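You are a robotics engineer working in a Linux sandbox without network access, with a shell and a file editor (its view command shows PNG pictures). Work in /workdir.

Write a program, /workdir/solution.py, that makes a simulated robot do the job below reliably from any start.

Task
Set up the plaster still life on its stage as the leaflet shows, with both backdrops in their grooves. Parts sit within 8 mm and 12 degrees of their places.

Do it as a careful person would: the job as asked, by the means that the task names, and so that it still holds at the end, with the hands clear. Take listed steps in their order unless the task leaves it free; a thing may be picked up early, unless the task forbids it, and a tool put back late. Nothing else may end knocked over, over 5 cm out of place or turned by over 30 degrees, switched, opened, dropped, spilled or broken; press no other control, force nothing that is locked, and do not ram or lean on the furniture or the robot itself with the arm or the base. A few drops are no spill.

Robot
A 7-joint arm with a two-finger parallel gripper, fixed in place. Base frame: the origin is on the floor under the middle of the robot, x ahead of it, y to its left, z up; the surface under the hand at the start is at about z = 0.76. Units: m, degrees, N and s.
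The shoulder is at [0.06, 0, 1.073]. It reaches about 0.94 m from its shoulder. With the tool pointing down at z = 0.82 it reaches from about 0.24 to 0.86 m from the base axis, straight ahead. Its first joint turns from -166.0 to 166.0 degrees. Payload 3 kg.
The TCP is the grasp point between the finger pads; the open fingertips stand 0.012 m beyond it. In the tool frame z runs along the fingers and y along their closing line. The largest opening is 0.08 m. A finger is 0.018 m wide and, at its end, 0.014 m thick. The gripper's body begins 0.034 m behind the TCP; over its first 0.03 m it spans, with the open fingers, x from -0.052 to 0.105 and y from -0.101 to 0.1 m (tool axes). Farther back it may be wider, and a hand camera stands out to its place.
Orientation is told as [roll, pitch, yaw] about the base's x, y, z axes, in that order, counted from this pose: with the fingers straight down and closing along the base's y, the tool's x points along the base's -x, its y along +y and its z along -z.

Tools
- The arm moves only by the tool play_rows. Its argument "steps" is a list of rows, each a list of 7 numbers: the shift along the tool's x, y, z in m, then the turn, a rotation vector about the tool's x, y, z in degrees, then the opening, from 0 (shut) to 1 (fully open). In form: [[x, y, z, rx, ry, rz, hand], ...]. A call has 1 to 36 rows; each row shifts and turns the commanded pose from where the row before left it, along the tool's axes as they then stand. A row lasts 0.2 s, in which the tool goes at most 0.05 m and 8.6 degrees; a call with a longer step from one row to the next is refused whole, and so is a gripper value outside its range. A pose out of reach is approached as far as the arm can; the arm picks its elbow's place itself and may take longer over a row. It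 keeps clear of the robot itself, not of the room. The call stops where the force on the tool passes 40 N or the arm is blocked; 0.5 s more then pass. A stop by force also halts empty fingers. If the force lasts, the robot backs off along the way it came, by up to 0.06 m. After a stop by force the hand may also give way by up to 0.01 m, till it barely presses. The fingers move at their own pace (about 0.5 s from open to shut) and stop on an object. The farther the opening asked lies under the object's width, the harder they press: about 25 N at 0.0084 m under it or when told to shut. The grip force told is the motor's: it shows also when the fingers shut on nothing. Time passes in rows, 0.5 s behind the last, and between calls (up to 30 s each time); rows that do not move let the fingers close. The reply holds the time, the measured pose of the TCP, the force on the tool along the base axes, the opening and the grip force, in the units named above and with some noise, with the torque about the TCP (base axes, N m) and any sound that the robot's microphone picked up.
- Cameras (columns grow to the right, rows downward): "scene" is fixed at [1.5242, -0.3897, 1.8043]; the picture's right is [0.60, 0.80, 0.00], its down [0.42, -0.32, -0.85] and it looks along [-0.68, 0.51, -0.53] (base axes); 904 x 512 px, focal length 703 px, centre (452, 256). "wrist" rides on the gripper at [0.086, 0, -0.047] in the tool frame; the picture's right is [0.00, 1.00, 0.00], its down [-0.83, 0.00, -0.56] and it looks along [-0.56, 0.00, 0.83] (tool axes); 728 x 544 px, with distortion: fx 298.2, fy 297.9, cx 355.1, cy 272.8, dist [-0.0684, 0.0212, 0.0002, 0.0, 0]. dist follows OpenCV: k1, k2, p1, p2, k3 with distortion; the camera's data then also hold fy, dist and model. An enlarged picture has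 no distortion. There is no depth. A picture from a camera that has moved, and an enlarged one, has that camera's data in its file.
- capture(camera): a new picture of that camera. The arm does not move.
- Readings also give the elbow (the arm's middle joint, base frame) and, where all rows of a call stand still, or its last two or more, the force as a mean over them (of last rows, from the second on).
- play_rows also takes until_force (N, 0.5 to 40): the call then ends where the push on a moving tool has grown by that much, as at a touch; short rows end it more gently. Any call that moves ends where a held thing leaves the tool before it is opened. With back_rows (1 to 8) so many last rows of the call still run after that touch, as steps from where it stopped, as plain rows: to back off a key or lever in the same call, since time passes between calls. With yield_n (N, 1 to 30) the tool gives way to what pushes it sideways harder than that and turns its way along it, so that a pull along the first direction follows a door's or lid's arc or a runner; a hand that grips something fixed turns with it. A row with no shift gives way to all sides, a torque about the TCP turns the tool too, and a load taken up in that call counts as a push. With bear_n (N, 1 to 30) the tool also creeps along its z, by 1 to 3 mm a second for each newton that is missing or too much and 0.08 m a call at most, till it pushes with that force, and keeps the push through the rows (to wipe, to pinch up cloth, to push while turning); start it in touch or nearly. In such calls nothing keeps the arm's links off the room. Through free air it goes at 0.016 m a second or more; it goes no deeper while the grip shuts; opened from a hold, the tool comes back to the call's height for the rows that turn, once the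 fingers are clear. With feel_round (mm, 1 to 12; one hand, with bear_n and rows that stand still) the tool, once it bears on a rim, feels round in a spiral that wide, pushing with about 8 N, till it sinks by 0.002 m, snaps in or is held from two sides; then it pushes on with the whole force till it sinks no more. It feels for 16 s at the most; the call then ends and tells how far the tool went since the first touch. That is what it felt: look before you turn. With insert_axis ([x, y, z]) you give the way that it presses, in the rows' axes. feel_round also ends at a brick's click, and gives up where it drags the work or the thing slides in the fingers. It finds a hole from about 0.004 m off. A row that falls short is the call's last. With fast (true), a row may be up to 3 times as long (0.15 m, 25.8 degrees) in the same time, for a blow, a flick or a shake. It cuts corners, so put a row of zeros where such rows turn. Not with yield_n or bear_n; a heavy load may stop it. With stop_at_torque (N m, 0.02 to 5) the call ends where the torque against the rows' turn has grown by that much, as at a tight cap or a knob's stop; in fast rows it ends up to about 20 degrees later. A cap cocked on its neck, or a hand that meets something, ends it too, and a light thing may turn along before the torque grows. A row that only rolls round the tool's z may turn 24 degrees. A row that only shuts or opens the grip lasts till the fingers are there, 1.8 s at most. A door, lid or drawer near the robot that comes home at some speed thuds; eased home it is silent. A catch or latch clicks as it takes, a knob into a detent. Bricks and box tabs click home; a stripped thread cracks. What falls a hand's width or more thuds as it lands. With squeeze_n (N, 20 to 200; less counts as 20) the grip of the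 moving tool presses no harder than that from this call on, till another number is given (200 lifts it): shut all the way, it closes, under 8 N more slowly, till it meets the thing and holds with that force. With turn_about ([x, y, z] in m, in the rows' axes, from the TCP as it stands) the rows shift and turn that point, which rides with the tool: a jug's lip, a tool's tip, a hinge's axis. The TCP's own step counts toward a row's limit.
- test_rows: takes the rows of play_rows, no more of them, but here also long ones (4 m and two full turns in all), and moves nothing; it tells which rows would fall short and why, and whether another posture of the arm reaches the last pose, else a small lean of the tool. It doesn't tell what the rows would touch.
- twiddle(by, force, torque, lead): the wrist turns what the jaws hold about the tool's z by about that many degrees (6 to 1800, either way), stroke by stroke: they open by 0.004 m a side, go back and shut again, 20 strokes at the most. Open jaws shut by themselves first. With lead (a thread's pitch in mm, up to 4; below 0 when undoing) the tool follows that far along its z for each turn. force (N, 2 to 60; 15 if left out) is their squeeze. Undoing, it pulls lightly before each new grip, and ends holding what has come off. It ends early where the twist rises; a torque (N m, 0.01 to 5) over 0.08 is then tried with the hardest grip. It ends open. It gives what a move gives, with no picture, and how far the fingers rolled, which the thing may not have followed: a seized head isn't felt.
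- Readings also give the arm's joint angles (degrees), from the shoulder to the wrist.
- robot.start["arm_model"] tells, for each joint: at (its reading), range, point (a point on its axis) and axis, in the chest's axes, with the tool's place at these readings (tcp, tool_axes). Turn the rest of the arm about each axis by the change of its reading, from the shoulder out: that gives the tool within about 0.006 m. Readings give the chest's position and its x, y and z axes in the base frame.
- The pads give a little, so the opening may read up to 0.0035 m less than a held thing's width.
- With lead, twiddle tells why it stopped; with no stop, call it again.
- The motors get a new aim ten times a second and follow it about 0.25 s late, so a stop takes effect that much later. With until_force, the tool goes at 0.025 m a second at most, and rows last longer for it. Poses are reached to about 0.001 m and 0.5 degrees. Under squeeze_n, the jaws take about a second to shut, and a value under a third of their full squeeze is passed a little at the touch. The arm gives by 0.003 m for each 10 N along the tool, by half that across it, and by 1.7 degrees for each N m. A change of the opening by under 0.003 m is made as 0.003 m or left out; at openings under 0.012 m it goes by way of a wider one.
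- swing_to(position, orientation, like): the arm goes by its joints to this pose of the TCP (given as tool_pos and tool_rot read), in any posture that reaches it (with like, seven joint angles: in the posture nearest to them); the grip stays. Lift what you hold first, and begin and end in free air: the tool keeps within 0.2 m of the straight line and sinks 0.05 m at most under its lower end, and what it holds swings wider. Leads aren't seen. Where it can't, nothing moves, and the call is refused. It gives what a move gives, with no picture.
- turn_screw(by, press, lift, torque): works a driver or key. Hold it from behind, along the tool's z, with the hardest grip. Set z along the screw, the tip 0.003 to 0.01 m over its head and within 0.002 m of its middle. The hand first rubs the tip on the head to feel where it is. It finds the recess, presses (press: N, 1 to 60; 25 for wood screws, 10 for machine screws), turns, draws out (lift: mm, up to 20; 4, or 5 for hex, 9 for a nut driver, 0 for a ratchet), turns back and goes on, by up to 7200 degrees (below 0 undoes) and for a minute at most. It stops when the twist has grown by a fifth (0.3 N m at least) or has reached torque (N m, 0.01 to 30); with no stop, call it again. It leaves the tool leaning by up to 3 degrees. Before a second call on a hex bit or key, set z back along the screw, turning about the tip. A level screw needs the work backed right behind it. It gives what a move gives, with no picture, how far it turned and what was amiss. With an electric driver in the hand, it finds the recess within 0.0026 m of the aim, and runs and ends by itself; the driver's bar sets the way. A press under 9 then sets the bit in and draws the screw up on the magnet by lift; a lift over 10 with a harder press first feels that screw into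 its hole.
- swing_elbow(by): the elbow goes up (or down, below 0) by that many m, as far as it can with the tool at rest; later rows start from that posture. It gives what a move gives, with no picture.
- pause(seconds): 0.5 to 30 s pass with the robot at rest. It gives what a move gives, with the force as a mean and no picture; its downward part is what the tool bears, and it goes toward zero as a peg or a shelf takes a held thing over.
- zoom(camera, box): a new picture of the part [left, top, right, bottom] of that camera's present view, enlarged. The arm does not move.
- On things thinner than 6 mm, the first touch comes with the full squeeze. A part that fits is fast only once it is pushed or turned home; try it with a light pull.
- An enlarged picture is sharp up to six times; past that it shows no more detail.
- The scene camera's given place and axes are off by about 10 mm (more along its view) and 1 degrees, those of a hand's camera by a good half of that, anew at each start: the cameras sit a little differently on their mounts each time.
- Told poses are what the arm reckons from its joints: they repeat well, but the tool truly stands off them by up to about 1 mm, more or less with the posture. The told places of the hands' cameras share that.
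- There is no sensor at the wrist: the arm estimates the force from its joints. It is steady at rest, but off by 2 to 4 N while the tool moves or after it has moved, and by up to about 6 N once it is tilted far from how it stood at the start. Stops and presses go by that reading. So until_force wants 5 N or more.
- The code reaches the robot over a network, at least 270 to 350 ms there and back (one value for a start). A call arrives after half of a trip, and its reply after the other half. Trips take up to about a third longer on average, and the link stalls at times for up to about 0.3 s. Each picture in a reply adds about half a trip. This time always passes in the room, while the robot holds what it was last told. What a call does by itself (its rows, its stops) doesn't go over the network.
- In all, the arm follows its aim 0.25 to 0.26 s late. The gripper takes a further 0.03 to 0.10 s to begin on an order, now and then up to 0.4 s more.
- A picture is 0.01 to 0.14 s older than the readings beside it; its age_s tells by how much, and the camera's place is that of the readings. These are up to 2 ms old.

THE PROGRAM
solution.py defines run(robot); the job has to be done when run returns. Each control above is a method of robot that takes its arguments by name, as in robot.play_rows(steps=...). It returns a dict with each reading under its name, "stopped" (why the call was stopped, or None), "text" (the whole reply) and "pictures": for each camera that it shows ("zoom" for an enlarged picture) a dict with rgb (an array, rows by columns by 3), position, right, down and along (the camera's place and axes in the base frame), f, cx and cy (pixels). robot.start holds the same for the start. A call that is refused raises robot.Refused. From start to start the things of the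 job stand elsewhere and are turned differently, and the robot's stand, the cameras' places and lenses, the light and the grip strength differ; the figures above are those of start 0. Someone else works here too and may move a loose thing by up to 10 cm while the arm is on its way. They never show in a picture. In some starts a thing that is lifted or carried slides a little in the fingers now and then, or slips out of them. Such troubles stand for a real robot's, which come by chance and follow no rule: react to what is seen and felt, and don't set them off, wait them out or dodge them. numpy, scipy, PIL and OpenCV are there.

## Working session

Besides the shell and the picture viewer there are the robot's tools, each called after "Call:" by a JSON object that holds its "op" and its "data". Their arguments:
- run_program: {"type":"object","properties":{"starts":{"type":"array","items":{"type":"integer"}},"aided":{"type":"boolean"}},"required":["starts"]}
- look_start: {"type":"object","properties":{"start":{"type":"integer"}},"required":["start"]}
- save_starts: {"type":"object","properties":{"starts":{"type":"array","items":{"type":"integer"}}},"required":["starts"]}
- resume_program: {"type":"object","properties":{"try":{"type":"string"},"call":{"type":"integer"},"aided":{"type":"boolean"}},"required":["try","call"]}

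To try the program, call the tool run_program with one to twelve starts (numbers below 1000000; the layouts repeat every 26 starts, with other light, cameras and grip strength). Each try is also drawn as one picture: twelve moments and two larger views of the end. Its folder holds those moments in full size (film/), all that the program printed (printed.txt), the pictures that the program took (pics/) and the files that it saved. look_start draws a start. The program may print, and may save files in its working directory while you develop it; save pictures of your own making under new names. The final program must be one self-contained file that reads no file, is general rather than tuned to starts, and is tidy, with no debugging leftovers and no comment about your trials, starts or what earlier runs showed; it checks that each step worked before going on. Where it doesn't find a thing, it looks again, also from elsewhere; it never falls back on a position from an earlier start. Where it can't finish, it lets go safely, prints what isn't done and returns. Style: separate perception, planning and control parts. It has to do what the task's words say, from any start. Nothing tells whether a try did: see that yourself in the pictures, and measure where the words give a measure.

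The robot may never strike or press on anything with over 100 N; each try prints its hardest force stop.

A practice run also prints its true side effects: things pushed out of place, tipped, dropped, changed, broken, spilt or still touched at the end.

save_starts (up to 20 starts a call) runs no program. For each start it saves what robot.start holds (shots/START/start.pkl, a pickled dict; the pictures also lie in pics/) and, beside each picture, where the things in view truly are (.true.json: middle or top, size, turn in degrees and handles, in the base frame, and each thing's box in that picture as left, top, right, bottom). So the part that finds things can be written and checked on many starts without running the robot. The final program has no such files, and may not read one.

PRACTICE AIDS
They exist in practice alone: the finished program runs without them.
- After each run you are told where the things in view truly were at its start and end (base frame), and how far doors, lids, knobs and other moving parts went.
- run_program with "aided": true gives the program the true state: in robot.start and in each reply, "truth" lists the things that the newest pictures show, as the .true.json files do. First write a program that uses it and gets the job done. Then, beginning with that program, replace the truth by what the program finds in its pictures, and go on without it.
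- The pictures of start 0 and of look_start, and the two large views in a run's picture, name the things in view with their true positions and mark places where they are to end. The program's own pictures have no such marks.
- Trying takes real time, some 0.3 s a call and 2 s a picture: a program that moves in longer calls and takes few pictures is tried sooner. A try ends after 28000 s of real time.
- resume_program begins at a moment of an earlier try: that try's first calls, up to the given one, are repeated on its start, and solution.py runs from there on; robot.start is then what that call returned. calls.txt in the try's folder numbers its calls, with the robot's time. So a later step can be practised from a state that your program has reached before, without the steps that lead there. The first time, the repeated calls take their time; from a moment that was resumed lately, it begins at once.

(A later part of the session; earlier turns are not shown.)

```bash
cd /workdir/src; wc -l *; cat 60_arm*
```

```text
   113 10_geometry.py
   138 15_things.py
   326 20_vision.py
   366 30_finding.py
    81 40_kinematics.py
   177 45_room.py
   107 50_grasps.py
   422 55_planner.py
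   148 57_routes.py
   167 60_arm.py
   296 70_lookout.py
   412 80_job.py
  2753 total


# ======================================================================================
# Control: the arm
# ======================================================================================

ROWS_PER_CALL = 36
BRISK, STEADY, SLOW, CREEP = 0.036, 0.02, 0.008, 0.0012
DEGREES_PER_METRE = 220.0
GUARD_FORCE, TOUCH_FORCE = 11.0, 6.0


class Setback(Exception):
    """A step did not go as planned."""


class NoView(Setback):
    """The camera can't be brought to see a place."""


class Impasse(Exception):
    """The job can't be finished."""


def tool_pose(reply):
    return pose(Rotation.from_euler("xyz", reply["tool_rot"], degrees=True).as_matrix() @ DOWN, reply["tool_pos"])


def paced(start, path, step):
    """Poses along the path, one for each row, that speed up to the step and slow down again."""
    path = np.concatenate([start[None], np.reshape(path, (-1, 4, 4))])
    distance, angle = pose_gap(path[:-1], path[1:])
    along = np.concatenate([[0], np.cumsum(np.maximum(distance, angle / DEGREES_PER_METRE) + 1e-9)])
    n = int(np.ceil(along[-1] / step)) + 2 * (along[-1] > SLOW)
    speeds = np.minimum(np.minimum(np.arange(1, n + 1), np.arange(n, 0, -1)), 2)
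    marks = np.minimum(np.cumsum(speeds) / speeds.sum() * along[-1], along[-1])
    return pose(Slerp(along, Rotation.from_matrix(path[:, :3, :3]))(marks).as_matrix(),
                np.stack([np.interp(marks, along, p) for p in path[:, :3, 3].T], 1))


class Arm:
    """Moves the tool through poses in the base frame, and keeps the latest readings."""

    def __init__(self, robot):
        self.robot = robot
        self.hand = 1.0
        self._note(robot.start)

    def _note(self, reply):
        self.reply = reply
        self.tool, self.joints = tool_pose(reply), unmirrored(np.array(reply["joint angles"], float))
        self.opening = reply["finger_gap"]

    def play(self, poses, **options):
        """One row for each pose; gives the reason if the arm was stopped on the way."""
        steps = inverse(np.concatenate([self.tool[None], poses[:-1]])) @ poses
        turns = Rotation.from_matrix(steps[:, :3, :3]).as_rotvec(degrees=True)
        rows = np.column_stack([steps[:, :3, 3], turns, np.full(len(steps), self.hand)]).tolist()
        for first in range(0, len(rows), ROWS_PER_CALL):
            try:
                self._note(self.robot.play_rows(steps=rows[first:first + ROWS_PER_CALL], **options))
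            except self.robot.Refused as refusal:
                return str(refusal)
            if self.reply["stopped"]:
                return self.reply["stopped"]
        return None

    def follow(self, legs, step, **options):
        """Goes along the legs of a way, with one step or one for each leg; gives the reason if it was stopped."""
        poses = [self.tool[None]]
        for leg, leg_step in zip(legs, np.resize(step, len(legs))):
            poses.append(paced(poses[-1][-1], leg, leg_step))
        return self.play(np.concatenate(poses[1:]), **options)

    def move(self, legs, step, **options):
        """Goes along a way that should be free."""
        stopped = self.follow(legs, step, **options)
        if stopped:
            raise Setback(f"the arm was stopped: {stopped}")

    def settle(self, T, distance=0.0006, angle=0.15):
        """Goes the last bit to a pose, till the readings agree with it."""
        for _ in range(2):
            if np.all(np.array(pose_gap(self.tool, T)) < [distance, angle]):
                return
            self.play(np.concatenate([paced(self.tool, T, SLOW), [T, T]]))

    def set_opening(self, opening):
        hand = float(np.clip(opening / FULL_OPENING, 0, 1))
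        if hand != self.hand:
            self.hand = hand
            self.play(np.array([self.tool] * 3))

    def loosen(self, opening, T):
        """Opens the fingers while going to a pose close by."""
        self.hand = opening / FULL_OPENING
        self.play(np.concatenate([self.tool[None], paced(self.tool, T, 0.004), [T, T]]), until_force=2 * GUARD_FORCE)

    def lower(self, level, beyond):
        """Goes straight down, slowly near the level, till something is touched or it is that far below the level.

        Tells whether something was touched."""
        for _ in range(2):
            here = self.tool[2, 3]
            legs = [shifted(self.tool, (min(z, here) - here) * UP) for z in (level + 0.008, level - beyond)]
            touched = self.follow(legs, [2 * CREEP, CREEP], until_force=TOUCH_FORCE)
            if not touched or self.tool[2, 3] < level + 0.004:
                break
        return bool(touched)


class Eyes:
    """Takes pictures with the hand camera."""

    def __init__(self, robot, arm):
        self.robot, self.arm = robot, arm
        self.camera = Camera(robot.start["pictures"]["wrist"], arm.tool)

    def wide(self):
        picture = self.robot.capture(camera="wrist")["pictures"]["wrist"]
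        return View(picture, self.camera, self.arm.tool, self.arm.opening)

    def close(self, points, border=0.01):
        """An enlarged picture that takes in the points, as far as they are in view."""
        camera = self.camera
        local = apply(inverse(self.arm.tool @ camera.mount @ camera.error), points)
        depth = np.maximum(local[:, 2:], 0.01)
        pixels, margin = camera.centre + camera.f * local[:, :2] / depth, camera.f * border / depth
        low = np.clip((pixels - margin).min(0), 0, camera.size)
        high = np.clip((pixels + margin).max(0), 0, camera.size)
        size = camera.size * np.clip(((high - low) / camera.size).max(), 1 / 5, 0.99)
        corner = np.clip((low + high - size) / 2, 0, camera.size - size)
        box = [int(value) for value in (*corner, *(corner + size))]
        picture = self.robot.zoom(camera="wrist", box=box)["pictures"]["zoom"]
        return View(picture, camera, self.arm.tool, self.arm.opening)


class Mover:
    """Takes the hand, and what it holds, along free routes."""

    def __init__(self, arm, navigator):
        self.arm, self.navigator, self.scene = arm, navigator, navigator.scene

    def _try_to_go(self, goal, q_near, stop_above=False):
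        q_goal = self.navigator.kinematics.solve(goal, q_near)[0][0]
        legs = self.navigator.route(self.arm.tool, self.arm.joints, goal, q_goal, self.navigator.load(self.arm.opening))
        if legs is not None:
            self.arm.move(legs[:2] if stop_above else legs, [STEADY, STEADY if self.scene.held else BRISK, STEADY])
        return legs is not None

    def go(self, stance, height, stop_above=False):
        """Goes to a height above a stance, or only to where the way down to it begins."""
        if not self._try_to_go(shifted(stance.tool, height * way_out(stance.tool)), stance.joints, stop_above):
            raise Setback("there is no free route")

    def face(self, camera, target, sights, distance, roll=None):
        """Brings the camera to look at the target; tells whether that could be done."""
        load = self.navigator.load(self.arm.opening)
        stances = self.navigator.viewpoints(camera, target, sights, distance, self.arm.joints, load, roll)
        return any(self._try_to_go(stance.tool, stance.joints) for stance in islice(stances, 3))

    def slide(self, T, step=SLOW):
        """Goes straight to a pose near the things, and gives up if it meets anything."""
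        self.arm.move([between(self.arm.tool, T, 0.01, 5)], step, until_force=GUARD_FORCE)

    def rise(self, height):
        self.arm.follow([shifted(self.arm.tool, height * way_out(self.arm.tool))], SLOW)
```

```bash
cd /workdir/src; cat 40_kinematics*; cat 57_routes*
```

```text
# ======================================================================================
# Planning: the arm's kinematics
# ======================================================================================

STRETCHED_ELBOW = 32.0


def unmirrored(q):
    """Joint angles for the same posture that have the third joint within a quarter turn of zero."""
    if abs(q[2]) <= 90:
        return q
    return np.concatenate([[wrapped(q[0] + 180), -q[1], wrapped(q[2] + 180)], q[3:]])


class Kinematics:
    """Forward and inverse kinematics of the arm, for many poses at once."""

    def __init__(self, start):
        model = start["arm_model"]
        chest = pose(np.array(start["chest axes"]).T, start["chest position"])
        self.at = np.array(model["at"])
        self.low, self.high = np.array(model["range"]).T
        self.points = apply(chest, model["point"])
        self.axes = unit(np.array(model["axis"]) @ chest[:3, :3].T)
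        tool_axes = Rotation.from_matrix(np.array(model["tool_axes"]).T).as_matrix()
        self.tool = chest @ pose(tool_axes, model["tcp"])
        self.shoulder = self.points[1]
        self.cross = np.array([np.cross(np.eye(3), a) for a in self.axes])

    def outward(self, points):
        """The level direction from the shoulder to each point."""
        return unit((points - self.shoulder) * [1, 1, 0])

    def forward(self, q):
        """Tool poses, joint points and joint axes for joint angles (n, 7)."""
        angle = np.radians(np.atleast_2d(q) - self.at)
        sin, cos = np.sin(angle)[..., None, None], np.cos(angle)[..., None, None]
        turns = np.eye(3) + sin * self.cross + (1 - cos) * (self.cross @ self.cross)
        moves = pose(turns, self.points - (turns @ self.points[..., None])[..., 0])
        for i in range(1, 7):
            moves[:, i] = moves[:, i - 1] @ moves[:, i]
        points, axes = ((moves[..., :3, :3] @ vectors[..., None])[..., 0] for vectors in (self.points, self.axes))
        return moves[:, -1] @ self.tool, points + moves[..., :3, 3], axes

    def _first_guess(self, T):
        out = T[:, :3, 3] - 0.2 * T[:, :3, 2] - self.shoulder
        q = np.tile([0.0, 20.0, 0.0, 100.0, 0.0, 60.0, 0.0], (len(T), 1))
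        q[:, 0] = np.degrees(np.arctan2(out[:, 1], out[:, 0]))
        rest = np.swapaxes(self.forward(q)[0][:, :3, :3], 1, 2) @ T[:, :3, :3]
        q[:, 6] = np.degrees(np.arctan2(rest[:, 1, 0] - rest[:, 0, 1], rest[:, 0, 0] + rest[:, 1, 1]))
        return q

    def solve(self, T, guess=None):
        """Elbow-up joint angles for the poses, and the degrees to spare at the tightest joint.

        The spare is negative where a pose is out of reach."""
        T = T.reshape(-1, 4, 4)
        q = self._first_guess(T) if guess is None else np.array(np.broadcast_to(guess, (len(T), 7)))
        low, high = self.low.copy(), self.high
        low[3] = STRETCHED_ELBOW
        for step in range(16):
            now, points, axes = self.forward(q)
            spin = rotation_vector(T[:, :3, :3] @ np.swapaxes(now[:, :3, :3], 1, 2))
            error = np.hstack([T[:, :3, 3] - now[:, :3, 3], 0.3 * spin])[..., None]
            Jt = np.concatenate([np.cross(axes, now[:, None, :3, 3] - points), 0.3 * axes], 2)
            J = np.swapaxes(Jt, 1, 2)
            wish = np.zeros((len(T), 7, 1))
            if step < 11:
                wish[:, 2, 0] = -0.5 * np.radians(q[:, 2])
            dq = wish + Jt @ np.linalg.solve(J @ Jt + 2e-4 * np.eye(6), error - J @ wish)
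            dq = np.degrees(dq[..., 0])
            q += dq * np.minimum(1, 25 / np.maximum(np.abs(dq).max(1, keepdims=True), 1e-9))
            q[:, :6] = np.clip(q[:, :6], low[:6], high[:6])
        middle = (low[6] + high[6]) / 2
        if guess is None:
            q[:, 6] = middle + wrapped(q[:, 6] - middle)
        spare = np.minimum(q - low, high - q).min(1)
        miss = np.linalg.norm(error[..., 0], axis=1)
        return q, np.where(miss < 0.001, spare, -1000 * miss)


# ======================================================================================
# Planning: viewpoints and routes
# ======================================================================================

CRUISE_FLOOR, VIEWING_FLOOR = TABLE + 0.1, TABLE + 0.15
CRUISE_GAP = 0.018

# A thing is lifted by the hover, carried no lower than the floor, and may sag in the fingers.
Carriage = namedtuple("Carriage", "hover floor sag")
CARRIAGE = {**dict.fromkeys(PARTS, Carriage(0.034, TABLE + 0.05, 0.013)),
            **dict.fromkeys(BACKDROPS, Carriage(0.045, TABLE + 0.075, 0.025))}

# The points of a route, as shares of its length; and how far its middle may bow toward the robot.
SHARES = np.linspace(0, 1, 40)[:, None]
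BOWS = (0.0, 0.04, -0.04, 0.1, -0.08, -0.12)

Sights = namedtuple("Sights", "directions costs")


class Load(namedtuple("Load", "body held carriage")):
    """The shape of the hand together with what it holds, the shape of that alone, and how it is carried."""

    def gaps(self, path, world):
        gaps = self.body.clearance(path, world)
        if self.held:
            gaps = np.minimum(gaps, self.held.clearance(shifted(path, -self.carriage.sag * UP), world))
        return gaps


def raised(path, rise, is_tight):
    """The path, moved along the rise in ramps just high enough for it to be tight nowhere; or None."""
    needed = np.zeros(len(path))
    ramps = 0.45 * np.maximum(np.abs(SHARES - SHARES.T) - 0.06, 0)
    while needed.max() < 0.26:
        lifts = (needed - ramps).max(1)
        lifted = shifted(path, lifts[:, None] * rise)
        tight = is_tight(lifted)
        if not tight.any():
            return lifted
        needed[tight] = lifts[tight] + 0.015
    return None


class Navigator:
    """Finds places to look from, and free ways for the hand with what it holds."""

    def __init__(self, kinematics, scene):
        self.kinematics, self.scene = kinematics, scene

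    def load(self, opening):
        hand, held = hand_shape(opening), self.scene.held
        if held is None:
            return Load(hand, None, None)
        thing = SHAPES[held.name].moved(held.pose)
        return Load(hand + thing, thing, CARRIAGE[held.name])

    def sights_about(self, target, out, side):
        """A line of sight that leans outward and sideways from straight down; or, if need be, more outward."""
        outward, more = self.kinematics.outward(target), np.array([0.0, 0.3, 0.7])
        wanted = unit(out * outward + side * np.cross(UP, outward) - UP)
        return Sights(unit(wanted + more[:, None] * outward), 600 * more)

    def open_sights(self, points, distance, screens, earlier, normal=None):
        """Lines of sight that show the points, best unlike the earlier ones and not along a face with this normal."""
        target = points.mean(0)
        directions = unit(np.vstack([ring(0.25, -1, 6), ring(0.5, -1, 12), ring(0.85, -1, 12)]))
        costs = np.array([1500 * screens.crossed(target - distance * d, points).mean() for d in directions])
        costs += 100 * ramp(directions[:, 2], -0.85, -0.75)
        costs += 100 * ramp(directions @ self.kinematics.outward(target), 0.1, -0.5)
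        for age, direction in enumerate(earlier[::-1]):
            costs += 900 / (1 + age) * ramp(angle_between(directions, direction), 48, 10) ** 2
        if normal is not None:
            costs += 900 * ramp(np.abs(directions @ normal), 0.55, 0.1)
        return Sights(directions, costs)

    def viewpoints(self, camera, target, sights, distance, q_now, load, roll=None):
        """Stances, unlike each other and the best first, whose camera looks at the target along one of the sights."""
        cheapest = np.argsort(sights.costs)[:14]
        k, farther, pitch, spin = grid(cheapest, [0, 0.06, 0.14], [0, -14], np.arange(0, 360, 15)).T
        sight = sights.directions[k.astype(int)]
        axes = turn(sight, spin) @ axes_from_z(sight, [0.6, 0.8, 0]) @ turn(EX, pitch)
        T = pose(axes, target - (distance + farther)[:, None] * sight) @ inverse(camera.mount)
        cost = sights.costs[k.astype(int)] + 1500 * farther - pitch
        fine = (tilt_of(T) < STEEPEST_TILT) & (apply(T, load.body.blocks.corners())[..., 2].min(1) > VIEWING_FLOOR)
        if not fine.any():
            return
        T, cost = T[fine], cost[fine]
        q, spare = self.kinematics.solve(T)
        cost += np.abs(q - q_now) @ [1, 1, 1, 1, 1, 1, 0.5] + (0 if roll is None else 3 * np.abs(q[:, 6] - roll))
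        order, world = np.argsort(cost), self.scene.world()
        order = order[spare[order] > 12]
        given = []
        for k in np.array_split(order, len(order) // 60 + 1):
            clear = (load.body.clearance(T[k], world) > 0.025) & (arm_clearance(self.kinematics, q[k], world) > 0.02)
            for i in k[clear]:
                if all(np.abs(q[i] - other).max() > 30 for other in given):
                    given.append(q[i])
                    yield Stance(cost[i], T[i], q[i], None)

    def route(self, start, q_start, goal, q_goal, load):
        """The legs (up, across, down) of a free way between two poses, or None.

        It leaves room for a held thing to sag in the fingers, and is the one on which a slip would do least harm."""
        world, ends = self.scene.world(), np.array([start, goal])
        joints = q_start + SHARES * (q_goal - q_start)
        rotations = self.kinematics.forward(joints)[0][:, :3, :3]
        floors = [load.carriage.floor if load.held else CRUISE_FLOOR]
        if pose_gap(start, goal)[1] < 20 and np.linalg.norm(goal[:2, 3] - start[:2, 3]) < 0.03:
            rotations = Slerp([0, 1], Rotation.from_matrix(ends[:, :3, :3]))(SHARES[:, 0]).as_matrix()
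            floors.insert(0, TABLE)
        direct = pose(rotations, (1 - SHARES) * start[:3, 3] + SHARES * goal[:3, 3])
        direct[[0, -1]] = ends
        lowest = apply(direct, load.body.points)[..., 2].min(1, keepdims=True)
        inward = -self.kinematics.outward(direct[:, :3, 3])
        end_gaps = load.gaps(ends, world) - 0.003
        end_spare = min(0.0, self.kinematics.solve(ends, joints[[0, -1]])[1].min() - 3)

        def is_tight(path):
            from_ends = np.linalg.norm(path[:, None, :2, 3] - ends[:, :2, 3], axis=2)
            return load.gaps(path, world) < np.minimum((end_gaps + 0.25 * from_ends).min(1), CRUISE_GAP)

        def ways(floor, pull):
            rise = floor - lowest if load.held and floor > TABLE else np.maximum(floor - lowest, 0)
            for bow in BOWS if floor > TABLE else [0.0]:
                low = shifted(direct, rise * UP + bow * np.sin(np.pi * SHARES) * inward)
                across = raised(low, UP + pull * inward, is_tight)
                if across is not None:
                    yield [between(start, across[0], 0.01, 5), across, between(across[-1], goal, 0.01, 5)]

        for floor, pull in product(floors, (0.0, 0.3, 0.7)):
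            for legs in sorted(ways(floor, pull), key=self.exposure) if load.held else ways(floor, pull):
                path = np.concatenate(legs)
                guess = np.concatenate([[q_start] * len(legs[0]), joints, [q_goal] * len(legs[2])])
                q, spare = self.kinematics.solve(path, guess)
                if (spare.min() >= end_spare and not is_tight(path).any()
                        and arm_clearance(self.kinematics, q, world).min() > 0):
                    return legs
        return None

    def exposure(self, legs):
        """The risk to the held thing along a way: it grows with the height, near the table's edge and over others."""
        spots = apply(np.concatenate(legs), self.scene.held.pose[:3, 3])
        below = spots * [1, 1, 0] + (TABLE + 0.04) * UP
        danger = (1 + 4 * ramp(self.scene.table_margin(spots, surely=True), 0.15, 0.0)
                  + 2 * ramp(self.scene.screens().distance(below), 0.06, 0.01))
        return np.linalg.norm(np.diff(spots, axis=0), axis=1) @ (danger * (spots[:, 2] - TABLE))[1:]
```

```bash
cd /workdir/src; cat 70_lookout*
```

```text
# ======================================================================================
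# Control: looking about, which keeps the scene up to date
# ======================================================================================

# The support that a fit must have for the thing to count as seen.
SUPPORT = {"stage": 0.34, "board": 0.33, "leaflet": 0.22,
           **dict.fromkeys(BACKDROPS, 0.35), **dict.fromkeys(PARTS, 0.43)}
STAGED_SUPPORT = {"cube": 0.3, "cone": 0.31, "tube": 0.4, "ball": 0.42, "prism": 0.42}

# How the camera leans (outward, sideways), how far off it is and how the wrist is turned.
CALIBRATION_VIEWS = ((0.9, 0.0, 0.45, 0), (0.55, 0.45, 0.36, 70), (0.5, -0.45, 0.36, -80),
                     (0.1, 0.0, 0.3, -170), (0.3, 0.4, 0.3, -120))


class Lookout:
    """Moves the camera about, and puts what it finds into the scene."""

    def __init__(self, eyes, mover):
        self.eyes, self.mover, self.camera = eyes, mover, eyes.camera
        self.navigator, self.scene = mover.navigator, mover.scene

    def points_of(self, name):
        points = SHAPES[name].points
        return apply(self.scene.poses[name], points[::len(points) // 40])

    def screens(self, *without):
        screens, held = self.scene.screens(without), self.scene.held
        return screens + SCREENS[held.name].moved(self.mover.arm.tool @ held.pose) if held else screens

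    # ---------------------------------------------------------------- taking pictures

    def views_of(self, points, count, distance, border, earlier, without=(), normal=None):
        """Enlarged pictures of the points, from sides unlike the earlier lines of sight; those are added to."""
        views, target = [], points.mean(0)
        for _ in range(count):
            sights = self.navigator.open_sights(points, distance, self.scene.screens(without), earlier, normal)
            if self.mover.face(self.camera, target, sights, distance):
                views.append(self.eyes.close(points, border))
                earlier.append(unit(target - views[-1].eye))
        if not views:
            raise NoView("there is no place to look from")
        return views

    def views_round(self, centre, radius, count, earlier):
        """Pictures of the table round a point."""
        points = np.append(centre[:2], BOARD_TOP) + np.vstack([ring(radius, 0.02, 12), ring(radius / 2, 0.02, 8)])
        views = self.views_of(points, count, 0.22 + 0.8 * radius, 0.0, earlier)
        self.note_table(views)
        return views

    def overviews(self, azimuths):
        """Wide pictures from high up, toward each of these sides in turn."""
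        for azimuth in azimuths:
            target = 0.62 * turn(UP, azimuth) @ EX + TABLE * UP
            if self.mover.face(self.camera, target, self.navigator.sights_about(target, 0.25, 0), 0.66, roll=0):
                yield self.eyes.wide()

    def note_table(self, views):
        scene, things = self.scene, self.scene.solids()[1:]
        for view in views:
            near = np.linalg.norm(TABLE_CELLS - view.eye, axis=1) < 1.0
            scene.times_seen[near] += view.sees(TABLE_CELLS[near], things)
            scene.times_bare[near] += shows_cloth(view, TABLE_CELLS[near])
        scene.bare |= (scene.times_bare > 0) | (things.distance(TABLE_CELLS) < 0.002)

    # ---------------------------------------------------------------- the first look

    def survey(self):
        """Finds the stage, the leaflet, the cast board and the things on it, and calibrates the camera."""
        views = []
        for view in self.overviews((75, 30, 52, 0, -45, 120, -95, 160)):
            views.append(view)
            if len(views) > 1 and self.find_layout(views):
                break
        else:
            raise Impasse("the stage, the cast board and the leaflet were not all found")
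        self.calibrate()
        self.scene.put("leaflet", find_leaflet(views)[0])
        self.scene.move_base("board", find_base("board", BACKDROPS, views)[0])
        self.note_table(views)
        self.look_round(self.scene.poses["board"][:3, 3], 0.3, 4)

    def find_layout(self, views):
        """Whether the views, of a camera not yet calibrated, show the stage, the leaflet and the cast board."""
        gauge_colours(self.camera, views[0])
        stage, _ = find_base("stage", (), views)
        support = max(best_fit(OUTLINES["stage"], stage @ jolts(0.01), [view], COARSE[1:], FREE[[0, 1, 2, 5]])[1]
                      for view in views)
        trace("overview stage", support)
        if support < SUPPORT["stage"]:
            return False
        gauge_colours_on_stage(self.camera, stage, views)
        (leaflet, leaflet_support), (board, board_support) = find_leaflet(views), find_base("board", BACKDROPS, views)
        trace("overview", leaflet_support, board_support)
        if leaflet_support < SUPPORT["leaflet"] or board_support < SUPPORT["board"] / 3:
            return False
        self.scene.poses.update(stage=stage, leaflet=leaflet, board=board)
        self.scene.poses.update({name: self.scene.slots(name)[1] for name in BACKDROPS})
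        return True

    def calibrate(self):
        for _ in range(3):
            stage, views = self.scene.poses["stage"], []
            for out, side, distance, roll in CALIBRATION_VIEWS:
                sights = self.navigator.sights_about(stage[:3, 3], out, side)
                if self.mover.face(self.camera, stage[:3, 3], sights, distance, roll):
                    views.append(self.eyes.close(self.points_of("stage"), 0.02))
            stage, support = calibrate(self.camera, stage, views)
            trace("calibration", support, len(views), self.camera.error[:3, 3] * 1000)
            if support > 0.55:
                self.scene.put("stage", stage)
                gauge_colours_on_stage(self.camera, stage, views)
                self.note_table(views)
                return
            self.camera.error = np.eye(4)
            self.scene.put("stage", find_base("stage", (), list(self.overviews((70, 45, 20))), near=stage)[0])
        raise Impasse("the camera could not be calibrated")

    # ---------------------------------------------------------------- following the things

    def plate_screens(self, name):
        """What may hide a backdrop's edges: its foot may be down in a groove."""
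        return sum((BASES[base].moved(self.scene.poses[base]) for base in BASES), self.screens(name))

    def fit_loose(self, name, guesses, views):
        stage, solids = self.scene.poses["stage"], self.scene.solids([name])
        return fit_loose_backdrop(name, guesses, stage, views, self.screens(name), solids)

    def fit(self, name, views):
        """The pose of a thing that should be near where it was, and its support as a share of what it needs."""
        T, screens, needed = self.scene.poses[name], self.screens(name), SUPPORT[name]
        if name in BASES:
            T, support = follow_base(name, T, views, screens)
        elif name in BACKDROPS and self.scene.slot_of(name) is not None:
            T, support = fit_in_slot(name, self.scene.slot_of(name), views, self.plate_screens(name))
        elif name in BACKDROPS:
            T, support = self.fit_loose(name, T @ jolts(0.006), views)
        elif self.scene.staged(name) is not None:
            T, support = follow_staged_part(name, self.scene.staged(name), views, screens)
            needed = STAGED_SUPPORT[name]
        else:
            freedom = FREE if len(views) > 1 else ON_LEVEL
            T, support = follow_part(name, T, views, screens, self.scene.solids([name]), freedom)
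        return T, support / needed

    def follow(self, name, views, least=1.0):
        """Measures a thing anew; tells whether it is there, and else puts its place in doubt."""
        T, share = self.fit(name, views)
        trace("follow", name, len(views), share, (T - (old := self.scene.poses[name]))[:3, 3] * 1000, misplacement(name, T, old)[1] if name in PLACES else pose_gap(T, old)[1])
        if share < least:
            self.scene.doubted.add(name)
        elif name in BASES:
            self.scene.move_base(name, T)
        else:
            self.scene.put(name, T)
        return self.scene.knows(name)

    def shows(self, name, views, least):
        return name in self.scene.poses and shown(name, self.scene.poses[name], views, self.screens(name)) > least

    def views_needed(self, name):
        """How many views' worth of its edges it takes to measure a thing."""
        if name in BACKDROPS:
            return 1.5
        bears = any(below == name and self.scene.knows(above) and self.scene.staged(above) is not None
                    for above, below in RESTS_ON.items())
        return 0.7 if bears else 1.2

    def review(self, views, names, bases=tuple(BASES)):
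        """Measures the stage, the cast board and the named things, if the views show them; gives those borne out."""
        for base in bases:
            if self.shows(base, views, 0.9) and not self.follow(base, views):
                self.search_base(base)
        return [name for name in names if self.shows(name, views, self.views_needed(name)) and self.follow(name, views)]

    def confirm(self, name):
        """Checks a thing from where the hand is, and if in doubt from elsewhere; tells whether it is where it was.

        If so, the hand ends where it began."""
        before, arm = self.scene.poses[name], self.mover.arm
        views, here = [self.eyes.close(self.points_of(name), 0.02)], Stance(0.0, arm.tool, arm.joints, None)
        least_shown, least_share = (0.3, 1.0) if name in BASES else (0.6, 0.75)
        if not self.shows(name, views, least_shown) or self.follow(name, views, least_share):
            return True
        (self.search_base if name in BASES else self.examine)(name)
        if pose_gap(before, self.scene.poses[name])[0] > 0.004:
            return False
        self.mover.go(here, 0.0)
        return True

    def examine(self, name):
        """Measures a backdrop or a part from close by, and looks for it if it isn't where it was."""
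        earlier = []
        for _ in range(4):
            if name not in self.scene.poses or (name in BACKDROPS and name in self.scene.doubted):
                self.hunt(name)
            T = self.scene.poses[name]
            distance, normal = (0.36, T[:3, 1]) if name in BACKDROPS else (0.27, None)
            views = self.views_of(self.points_of(name), 2, distance, 0.07, earlier, [name], normal)
            neighbours = [other for other in PARTS
                          if other != name and self.scene.knows(other) and self.scene.staged(other) is None]
            if name in self.review(views, [name] + neighbours):
                return
            if name in PARTS:
                self.search_parts(views, T[:3, 3], 0.12, 3)
            if not self.scene.knows(name):
                self.hunt(name)
        raise Setback(f"the {name} could not be made out")

    # ---------------------------------------------------------------- searching

    def search_base(self, base):
        """Looks for the stage or the cast board round where it was, then all over."""
        old = self.scene.poses[base]
        riders = self.scene.riders(base)
        standing = [name for name in riders if name in BACKDROPS]
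        for count in (2, 3, None):
            views = self.views_round(old[:3, 3], 0.26, count, []) if count else list(self.overviews((75, 40, 5)))
            T, support = find_base(base, standing, views, self.screens(*riders), near=old)
            trace("search", base, support, (T - old)[:2, 3] * 1000)
            if support > 0.7 * SUPPORT[base]:
                self.scene.move_base(base, T)
                self.follow(base, views, 0.0)
                return
        raise Impasse(f"the {base} was not found")

    def search_parts(self, views, centre, radius, extra_spots):
        """Finds in the views the parts whose places are not known."""
        held = self.scene.held.name if self.scene.held else None
        missing = {name for name in PARTS if not self.scene.knows(name) and name != held}
        if not missing:
            return
        spots = plaster_spots(views, centre, radius, self.screens(), self.scene.solids())
        for spot in spots[self.scene.table_margin(spots) > -0.02][:len(missing) + extra_spots]:
            if missing and self.scene.screens(["leaflet"]).distance(spot) > 0.005:
                name, T, support = identify_part(spot, views, self.screens(), self.scene.solids())
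                trace("spot", name, support, T[:3, 3])
                if support > SUPPORT[name] + (0 if name in missing else 0.12) and name != held:
                    self.scene.put(name, T)
                    missing.discard(name)

    def search_backdrop(self, name, views, centre, radius):
        """Looks for a backdrop in both of its grooves, and then wherever it may have fallen."""
        screens = self.plate_screens(name)
        fits = [fit_in_slot(name, slot, views, screens) for slot in self.scene.slots(name)
                if shown(name, slot, views, screens) > 1.0]
        guesses = loose_backdrop_guesses(name, views, centre, radius, screens)
        guesses = guesses[self.scene.table_margin(guesses[:, :3, 3]) > -0.03][:60]
        if len(guesses):
            T, support = self.fit_loose(name, guesses, views)
            fits.append((T, 0.8 * support))
        T, support = max(fits, key=lambda fit: fit[1], default=(None, 0.0))
        trace("loose", name, [round(f[1], 2) for f in fits], T is not None and (T[:3, 3], angle_between(T[:3, 1], UP)))
        if support > SUPPORT[name]:
            self.scene.put(name, T)

    def look_round(self, centre, radius, count, earlier=None):
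        """Checks all that is round a point, and finds what is missing there."""
        views = self.views_round(centre, radius, count, [] if earlier is None else earlier)
        self.review(views, BACKDROPS)
        for name in self.scene.doubted & set(BACKDROPS):
            self.search_backdrop(name, views, centre, radius)
        self.review(views, PARTS, bases=())
        self.search_parts(views, centre, 1.2 * radius, 8)

    def look_back(self, point):
        """After a setback with the hand at this point: checks the stage or the cast board, whichever is nearer."""
        base = min(BASES, key=lambda base: np.linalg.norm(self.scene.poses[base][:3, 3] - point))
        self.mover.arm.set_opening(FULL_OPENING)
        with suppress(NoView):
            self.look_round(self.scene.poses[base][:3, 3], 0.25, 3)

    def hunt(self, name):
        """Looks for a thing round where it was, then round the board, the stage and the leaflet."""
        board, stage, leaflet = (self.scene.poses[thing][:3, 3] for thing in ("board", "stage", "leaflet"))
        areas = [(self.scene.poses[name][:3, 3], 0.17 if name in PARTS else 0.24)] if name in self.scene.poses else []
        areas += [(stage, 0.23), (board, 0.26), ((board + stage) / 2, 0.18), (leaflet, 0.24),
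                  (1.5 * board - 0.5 * stage, 0.18), (1.7 * stage - 0.7 * board, 0.26)]
        earlier = [[] for _ in areas]
        for k in list(range(len(areas))) * 2:
            with suppress(NoView):
                self.look_round(*areas[k], 3, earlier[k])
            if self.scene.knows(name):
                return
        raise Impasse(f"the {name} was not found")

    def inspect(self):
        """Looks over the whole stage, and closely at whatever that doesn't bear out."""
        points = np.vstack([self.points_of(name) for name in PARTS])
        views = self.views_of(points, 3, 0.36, 0.09, [], PARTS)
        borne_out = self.review(views, PLACES)
        for name in PLACES:
            if name not in borne_out:
                self.examine(name)
```

```bash
cd /workdir/src; cat 80_job.py
```

```text
# ======================================================================================
# Control: handling the things
# ======================================================================================

BESIDE_GROOVE = 0.008
MOST_SLIDE = 0.005
WIDTH_TOLERANCE = 0.006
LOOSE_OPENING = 0.01
PULL_PRESS, PULL_FORCE = 0.006, 25.0

# How far to the side of a groove, and how far short of its end, a backdrop's corner is aimed at each try.
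GROOVE_TRIES = ((0.0, 0.006), (0.002, 0.014), (-0.002, 0.026), (0.004, 0.038), (-0.004, 0.038))

# How far a corner is pressed on, and drawn to either side, to find a groove that it has missed.
SWEEPS = ((0.0015, 0.004), (0.0025, 0.0065))


class Hands:
    """Takes things, carries them, sets them down and pushes them."""

    def __init__(self, mover, planner, lookout):
        self.arm, self.mover, self.planner, self.lookout, self.scene = mover.arm, mover, planner, lookout, mover.scene

    def check_base(self, T):
        """Makes sure of the stage or the cast board if the pose is on it; tells whether it was where it had been."""
        return all(self.lookout.confirm(base) for base in BASES if self.scene.is_over(base, T))

    def take(self, name, plan):
        """Goes above a thing, checks that it is still there, grips it, checks the grip and lifts it."""
        grasp, grip = plan.grasp, inverse(plan.pick.place) @ plan.pick.tool
        self.arm.set_opening(grasp.span + 2 * FINGER_ROOM)
        self.mover.go(plan.pick, HOVER)
        if not (self.lookout.confirm(name) if name in PARTS else self.check_base(plan.pick.place)):
            raise Setback(f"the {name} is not where it was")
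        alike = self.scene.poses[name] @ SYMMETRIES[name]
        tool = alike[np.argmin(pose_gap(alike, plan.pick.place)[1])] @ grip
        self.mover.slide(shifted(tool, 0.045 * way_out(tool)))
        self.mover.slide(tool)
        self.arm.settle(tool)
        off = inverse(self.arm.tool) @ tool
        self.arm.set_opening(0.0)
        trace("grip", name, self.arm.opening, grasp.width, np.array(self.arm.reply["ft_force"]))
        if abs(self.arm.opening - grasp.width) > WIDTH_TOLERANCE or self.arm.opening < 0.002:
            self.scene.doubted.add(name)
            raise Setback(f"the fingers did not close on the {name} as expected")
        self.scene.held = Held(name, pose(None, off[:3, 3] * [1, 0, 1]) @ inverse(grasp.tool), grasp)
        del self.scene.poses[name]
        self.arm.move([shifted(self.arm.tool, height * UP) for height in (0.016, CARRIAGE[name].hover)], [0.004, SLOW])

    def pry(self, name, plan):
        """Slides a finger under the rim of a fallen backdrop, grips it there and raises it."""
        self.arm.set_opening(plan.opening)
        self.mover.go(plan, HOVER)
        self.mover.slide(plan.tool)
        self.scene.doubted.add(name)
        self.arm.move([plan.scoop[0], plan.scoop], 0.003, until_force=GUARD_FORCE)
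        self.arm.set_opening(0.0)
        trace("hook", self.arm.opening, np.array(self.arm.reply["ft_force"]))
        self.scene.held = Held(name, inverse(plan.grasp.tool), plan.grasp)
        del self.scene.poses[name]
        self.arm.move([plan.hoist], 0.004)
        trace("pried", self.arm.opening, np.array(self.arm.reply["ft_force"]))
        self.check_hold()

    def holds(self):
        return self.scene.held is not None and self.arm.opening > max(0.002, 0.4 * self.scene.held.grasp.width)

    def check_hold(self):
        if not self.holds():
            raise Setback(f"the {self.scene.held.name} slipped out of the fingers")

    def check_cone(self):
        """A cone that has slid toward its tip hangs low and may have swung; it would not stay on the cube."""
        held = self.scene.held
        if self.arm.opening < held.grasp.width - WIDTH_TOLERANCE:
            slide = (held.grasp.width - self.arm.opening) / CONE_TAPER
            self.scene.held = held._replace(pose=held.pose @ pose(None, -slide * UP))
            raise Setback("the cone has slid in the fingers")

    def release(self, T):
        """Lets go of the held thing, which should be at this pose."""
        name, _, grasp = self.scene.held
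        self.scene.held = None
        self.scene.put(name, T)
        self.arm.set_opening(max(self.arm.opening, grasp.span) + 2 * RELEASE_ROOM)
        self.mover.rise(HOVER)

    def anchored(self, T):
        """A function that gives this pose anew when the stage or the cast board under it has been measured anew."""
        for base in BASES:
            if self.scene.is_over(base, T):
                local = inverse(self.scene.poses[base]) @ T
                return lambda: self.scene.poses[base] @ local
        return lambda: T

    def carry_to(self, target):
        """Brings the held thing above its target, checking that on the way; gives the tool's pose at the target."""
        name, held, grasp = self.scene.held
        grasp, hover = grasp._replace(tool=inverse(held)), CARRIAGE[name].hover
        for _ in range(3):
            around = self.planner.surroundings()
            stance = self.planner.stance(name, only(target()), grasp, RELEASE_ROOM, around, q_now=self.arm.joints)
            if stance is None:
                raise Setback(f"the {name} can't be set down as it is held")
            trace("carry", stance.cost, tilt_of(stance.tool), stance.joints[3])
            grip = inverse(stance.place) @ stance.tool
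            for stop_above in (True, False):
                self.mover.go(stance._replace(tool=target() @ grip), hover, stop_above)
                self.check_hold()
                arrived = pose_gap(target() @ grip, self.arm.tool)[0] < hover + 0.005
                if not self.check_base(target()):
                    break
                if arrived:
                    return target() @ grip
        raise Setback(f"the place for the {name} could not be made sure of")

    def set_down(self, target):
        """Lowers the held part till it stands on something, and lets go."""
        name = self.scene.held.name
        tool = self.carry_to(target)
        above = shifted(tool, 0.03 * UP)
        if name == "cone" and self.scene.is_over("stage", target()):
            self.check_cone()
        self.mover.slide(above, 0.004)
        self.arm.settle(above)
        touched = self.arm.lower(tool[2, 3], 0.009)
        trace("set down", (self.arm.tool - tool)[:3, 3] * 1000, np.array(self.arm.reply["ft_force"]), touched)
        self.check_hold()
        if not touched:
            self.scene.doubted.update({RESTS_ON.get(name)} & set(self.scene.poses))
            raise Setback(f"there was nothing to set the {name} on")
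        self.release(target())

    def insert(self, slot):
        """Sets the held backdrop into a groove, and lets go.

        One corner goes in first and is slid to the groove's end; then the other one is swung down.
        If it hangs low, or the corner has missed, it is squared up in the fingers before the next try."""
        name = self.scene.held.name
        hover = CARRIAGE[name].hover
        for misses, (aside, run_up) in enumerate(GROOVE_TRIES):
            seated = shifted(self.carry_to(slot), aside * slot()[:3, 1])
            along, tipped = self.planner.lead_in(slot(), seated, self.arm.joints, run_up)
            short = shifted(tipped, -run_up * along)
            top = self.touch_beside(slot(), short, hover)
            if top is not None and (misses or top > GROOVE_DEPTH + MOST_SLIDE):
                self.regrip(slot(), seated, top)
                top = self.touch_beside(slot(), short, hover)
            if top is not None and self.dip(shifted(short, top * UP), slot()[:3, 1]):
                over = OVERRUN * along + (top - BITE) * UP
                self.arm.move([shifted(tipped, over), shifted(seated, over)], 0.003)
                floor = shifted(seated, OVERRUN / 2 * along + (top - GROOVE_DEPTH) * UP)
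                self.arm.follow([floor, shifted(floor, -0.003 * UP)], CREEP, until_force=TOUCH_FORCE)
                trace("down", (inverse(slot()) @ self.arm.tool - inverse(slot()) @ floor)[:3, 3] * 1000, np.array(self.arm.reply["ft_force"]))
                self.check_hold()
                return self.release(slot())
            self.arm.move([shifted(self.arm.tool, (seated[2, 3] + hover - self.arm.tool[2, 3]) * UP)], SLOW)
        raise Setback(f"the {name} did not go into its groove")

    def touch_beside(self, slot, tool, height):
        """Touches down next to a groove, from this height; gives how far above the pose the tool then is, or None."""
        base = self.scene.poses["stage" if self.scene.is_over("stage", slot) else "board"]
        inward = slot[:3, 1] * np.sign((base - slot)[:3, 3] @ slot[:3, 1])
        self.mover.slide(shifted(tool, BESIDE_GROOVE * inward + height * UP), 0.004)
        touched = self.arm.lower(tool[2, 3] + GROOVE_DEPTH, 0.015)
        self.check_hold()
        trace("beside", (self.arm.tool - tool)[2, 3] * 1000, touched)
        return (self.arm.tool - tool)[2, 3] if touched else None

    def regrip(self, slot, seated, top):
        """Squares up a backdrop that may have slid: lets it stand between the loosened fingers, and grips it anew."""
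        top = self.touch_beside(slot, seated, top + 0.02)
        if top is not None:
            self.arm.loosen(LOOSE_OPENING, shifted(self.arm.tool, (GROOVE_DEPTH - top) * UP))
            self.arm.set_opening(0.0)
            trace("regrip", (self.arm.tool - seated)[2, 3] * 1000, self.arm.opening, np.array(self.arm.reply["ft_force"]))
            self.check_hold()

    def dip(self, mouth, across):
        """Given the tool's pose with a corner at a groove's mouth: tells whether that could be lowered into it."""
        above, inside = shifted(mouth, 0.003 * UP), shifted(mouth, -BITE * UP)
        self.arm.move([shifted(self.arm.tool, 0.003 * UP), above], 0.004)
        self.arm.settle(above, 0.0004)
        for sweep in (*SWEEPS, None):
            self.arm.follow([inside], CREEP, until_force=TOUCH_FORCE)
            trace("dip", (self.arm.tool - mouth)[:3, 3] @ across * 1000, (self.arm.tool - mouth)[2, 3] * 1000, np.array(self.arm.reply["ft_force"]))
            self.check_hold()
            if self.arm.tool[2, 3] < inside[2, 3] + 0.002:
                return True
            if sweep:
                press, width = sweep
                self.arm.follow([shifted(mouth, side * width * across - press * UP) for side in (0, 1, -1, 0)], CREEP)
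        return False

    def put(self, T):
        """Puts the held thing at this pose."""
        (self.insert if self.scene.held.name in BACKDROPS else self.set_down)(self.anchored(T))

    def shove(self, push):
        """Lowers the fingertips beside a thing, pushes it, and draws back and up."""
        self.mover.slide(push.tool)
        self.arm.follow([push.end], 0.003, until_force=GUARD_FORCE)
        back = shifted(self.arm.tool, 0.006 * unit((push.tool - push.end)[:3, 3]))
        self.arm.move([back, shifted(back, HOVER * UP)], SLOW)

    def drag(self, pull):
        """Sets a fingertip's corner into a groove, draws the stage along by it, and rises."""
        way = (pull.end - pull.tool)[:3, 3]
        self.mover.slide(shifted(pull.tool, 0.02 * UP))
        if self.arm.lower(pull.tool[2, 3] - PULL_HOVER, 0.006):
            trace("hooked", (self.arm.tool - pull.tool)[2, 3] * 1000 + 5, np.array(self.arm.reply["ft_force"]))
            pressed = shifted(self.arm.tool, -PULL_PRESS * UP)
            self.arm.follow([pressed, shifted(pressed, way)], 0.003, until_force=PULL_FORCE)
            trace("drawn", self.arm.reply["stopped"], np.array(self.arm.reply["ft_force"]))
        self.arm.move([shifted(self.arm.tool, HOVER * UP)], SLOW)

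    def let_go(self):
        """After a setback: puts aside what the hand still holds, opens it and draws it up."""
        if self.holds():
            try:
                self.put_back()
            except Setback as setback:
                print(f"Setback: {setback}.")
        if self.scene.held:
            name, held, _ = self.scene.held
            if self.holds():
                self.arm.lower(TABLE + 0.06, 0.05)
            T = self.arm.tool @ held
            self.release(pose(turn(UP, yaw_of(T)), np.append(T[:2, 3], BOARD_TOP + HALF_HEIGHT[name])))
            self.scene.doubted.add(name)
        else:
            if self.arm.hand == 0 and self.arm.opening > 0.002:
                self.arm.set_opening(self.arm.opening + 2 * FINGER_ROOM)
            if self.arm.tool[2, 3] < VIEWING_FLOOR + 0.03:
                self.mover.rise(HOVER)

    def put_back(self):
        name, held, grasp = self.scene.held
        self.mover.rise(0.03)
        grasp, around = grasp._replace(tool=inverse(held)), self.planner.surroundings()
        stance = self.planner.stance(name, self.planner.rests(name), grasp, RELEASE_ROOM, around)
        if stance is None and name in LYING:
            stance = self.planner.stance(name, self.planner.lying_rests(name), grasp, RELEASE_ROOM, around)
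        if stance is None:
            raise Setback(f"there is no place to put the {name} aside")
        self.put(stance.place)


# ======================================================================================
# The job
# ======================================================================================

PLACE_DISTANCE, PLACE_ANGLE = 0.006, 9.0
STAGE_ALLOWANCE = 0.045
MOST_STEPS, MOST_SETBACKS, MOST_REPEATS = 40, 14, 4


class Job:
    """Sets up the still life, step by step as the leaflet shows."""

    def __init__(self, robot):
        kinematics = Kinematics(robot.start)
        self.scene, self.arm = Scene(), Arm(robot)
        self.planner = Planner(kinematics, self.scene)
        self.mover = Mover(self.arm, Navigator(kinematics, self.scene))
        self.lookout = Lookout(Eyes(robot, self.arm), self.mover)
        self.hands = Hands(self.mover, self.planner, self.lookout)
        self.stage_judged_at, self.stage_drawn_by = None, np.zeros(3)

    def in_place(self, name):
        """Whether a thing was in its place when it was last seen."""
        if name not in self.scene.poses or "stage" not in self.scene.poses:
            return False
        distance, angle = misplacement(name, self.scene.poses[name], self.scene.goal(name))
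        if name in BACKDROPS:
            return distance < 0.004 and angle < 1.0
        return distance < PLACE_DISTANCE and angle < PLACE_ANGLE

    def to_do(self):
        return [name for name in PLACES if not self.in_place(name) or name in self.scene.doubted]

    def run(self):
        """Works till all is seen to be in place, or till it has no more tries."""
        self.lookout.survey()
        setbacks, trouble_at = [], None
        for _ in range(MOST_STEPS):
            try:
                if trouble_at is not None:
                    self.lookout.look_back(trouble_at)
                    trouble_at = None
                if self.to_do():
                    self.step(self.to_do()[0])
                if not self.to_do():
                    self.lookout.inspect()
                if not self.to_do():
                    return
            except Setback as setback:
                print(f"Setback: {setback}.")
                setbacks.append(str(setback))
                trouble_at = self.arm.tool[:3, 3]
                self.hands.let_go()
                if len(setbacks) > MOST_SETBACKS or setbacks.count(setbacks[-1]) > MOST_REPEATS:
                    return

    def step(self, name):
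        """One move toward a thing's being in its place."""
        trace("STEP", name)
        for other in PLACES:
            may_be_covered = other in PARTS and any(self.scene.slot_of(plate) is None for plate in BACKDROPS)
            if not self.scene.knows(other) and not may_be_covered:
                self.lookout.examine(other)
        self.bring_stage_near()
        if self.in_place(name):
            return
        stranded = self.planner.stranded_by(name, self.to_do())
        if stranded:
            return self.move(stranded, Planner.way_aside)
        if name != "cube" or not self.cube_is_pushable():
            self.move(name, Planner.way_to_stage)
        if name == "cube" and self.cube_is_pushable():
            self.push_cube()

    def move(self, name, way, depth=0):
        """Moves a thing by a way of the planner's, after putting aside what hinders that."""
        for _ in range(3):
            self.arm.set_opening(FULL_OPENING)
            self.lookout.examine(name)
            plan = way(self.planner, name, self.arm.joints)
            if plan is not None:
                return self.carry_out(name, plan)
            hindrance = self.planner.hindrance(name, way) if depth < 2 else None
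            trace("hindrance", name, hindrance)
            if hindrance is None:
                break
            self.move(hindrance, Planner.way_aside, depth + 1)
            if hindrance == RESTS_ON.get(name):
                way = Planner.way_aside
        raise Setback(f"there is no way to move the {name}")

    def carry_out(self, name, plan):
        """Takes a thing to the plan's target, and checks where it ends."""
        trace("plan", name, self.scene.is_over("stage", plan.target), plan.cost, plan.grasp.tool[:3, 3] * 1000,
              tilt_of(plan.grasp.tool), type(plan).__name__, tilt_of((plan if isinstance(plan, Pry) else plan.pick).tool), angle_between(plan.target[:3, 2], UP))
        target = self.hands.anchored(plan.target)
        (self.hands.pry if isinstance(plan, Pry) else self.hands.take)(name, plan)
        self.hands.put(target())
        self.arm.set_opening(FULL_OPENING)
        self.lookout.examine(name)
        trace("placed", name, misplacement(name, self.scene.poses[name], target()))

    def bring_stage_near(self):
        """Draws the stage toward the robot while the steps to come would be out of easy reach."""
        first = self.scene.poses["stage"]
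        if self.stage_judged_at is not None and pose_gap(first, self.stage_judged_at)[0] < 0.008:
            return
        for _ in range(8):
            before = self.scene.poses["stage"]
            wish = self.planner.stage_wish(self.to_do(), STAGE_ALLOWANCE - np.linalg.norm(self.stage_drawn_by))
            trace("wish", wish)
            pull = None if wish is None else self.planner.stage_pull(pose(first[:3, :3], before[:3, 3] + wish))
            if pull is None:
                break
            trace("stage pull", pull.cost, (pull.end - pull.tool)[:3, 3] * 1000, tilt_of(pull.tool), pull.joints[3])
            self.arm.set_opening(pull.opening)
            self.mover.go(pull, HOVER)
            if self.hands.check_base(before):
                self.hands.drag(pull)
                self.lookout.search_base("stage")
                self.stage_drawn_by += (self.scene.poses["stage"] - before)[:3, 3]
        self.stage_judged_at = self.scene.poses["stage"]

    def cube_is_pushable(self):
        """Whether the cube stands on the stage, in line before its square."""
        goal, cube = self.scene.goal("cube"), self.scene.poses["cube"]
        side, short, height = apply(inverse(goal), cube[:3, 3])
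        return (-0.11 < short < -0.002 and abs(side) < 0.005 - 0.3 * short and abs(height) < 0.006
                and misplacement("cube", cube, goal)[1] < 25
                and self.planner.room_at("cube", np.array([cube, goal])).min() > 0)

    def push_cube(self):
        """Slides the cube into the corner between the backdrops, where the hand has no room to hold it."""
        self.arm.set_opening(FULL_OPENING)
        for _ in range(4):
            goal, cube = self.scene.goal("cube"), self.scene.poses["cube"]
            if pose_gap(cube, goal)[0] > 0.03:
                goal = shifted(goal, -0.018 * goal[:3, 1])
            push = self.planner.cube_push(cube, goal, self.arm.joints)
            if not np.isfinite(push.cost):
                raise Setback("the cube can't be pushed to its place")
            self.mover.go(push, HOVER)
            if not (self.hands.check_base(goal) and self.lookout.confirm("cube")):
                raise Setback("the cube is not where it was")
            self.hands.shove(push)
            self.scene.put("cube", goal)
            self.lookout.examine("cube")
            trace("pushed", (inverse(self.scene.goal("cube")) @ self.scene.poses["cube"])[:3, 3] * 1000)
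            if not self.cube_is_pushable():
                return


def run(robot):
    job = Job(robot)
    try:
        job.run()
    except Exception as reason:
        print(f"Gave up ({type(reason).__name__}): {reason}.")
        with suppress(Setback, Impasse):
            job.hands.let_go()
    left = job.to_do()
    print(f"Not done: {', '.join(left)}." if left else "The still life is set up.")
```

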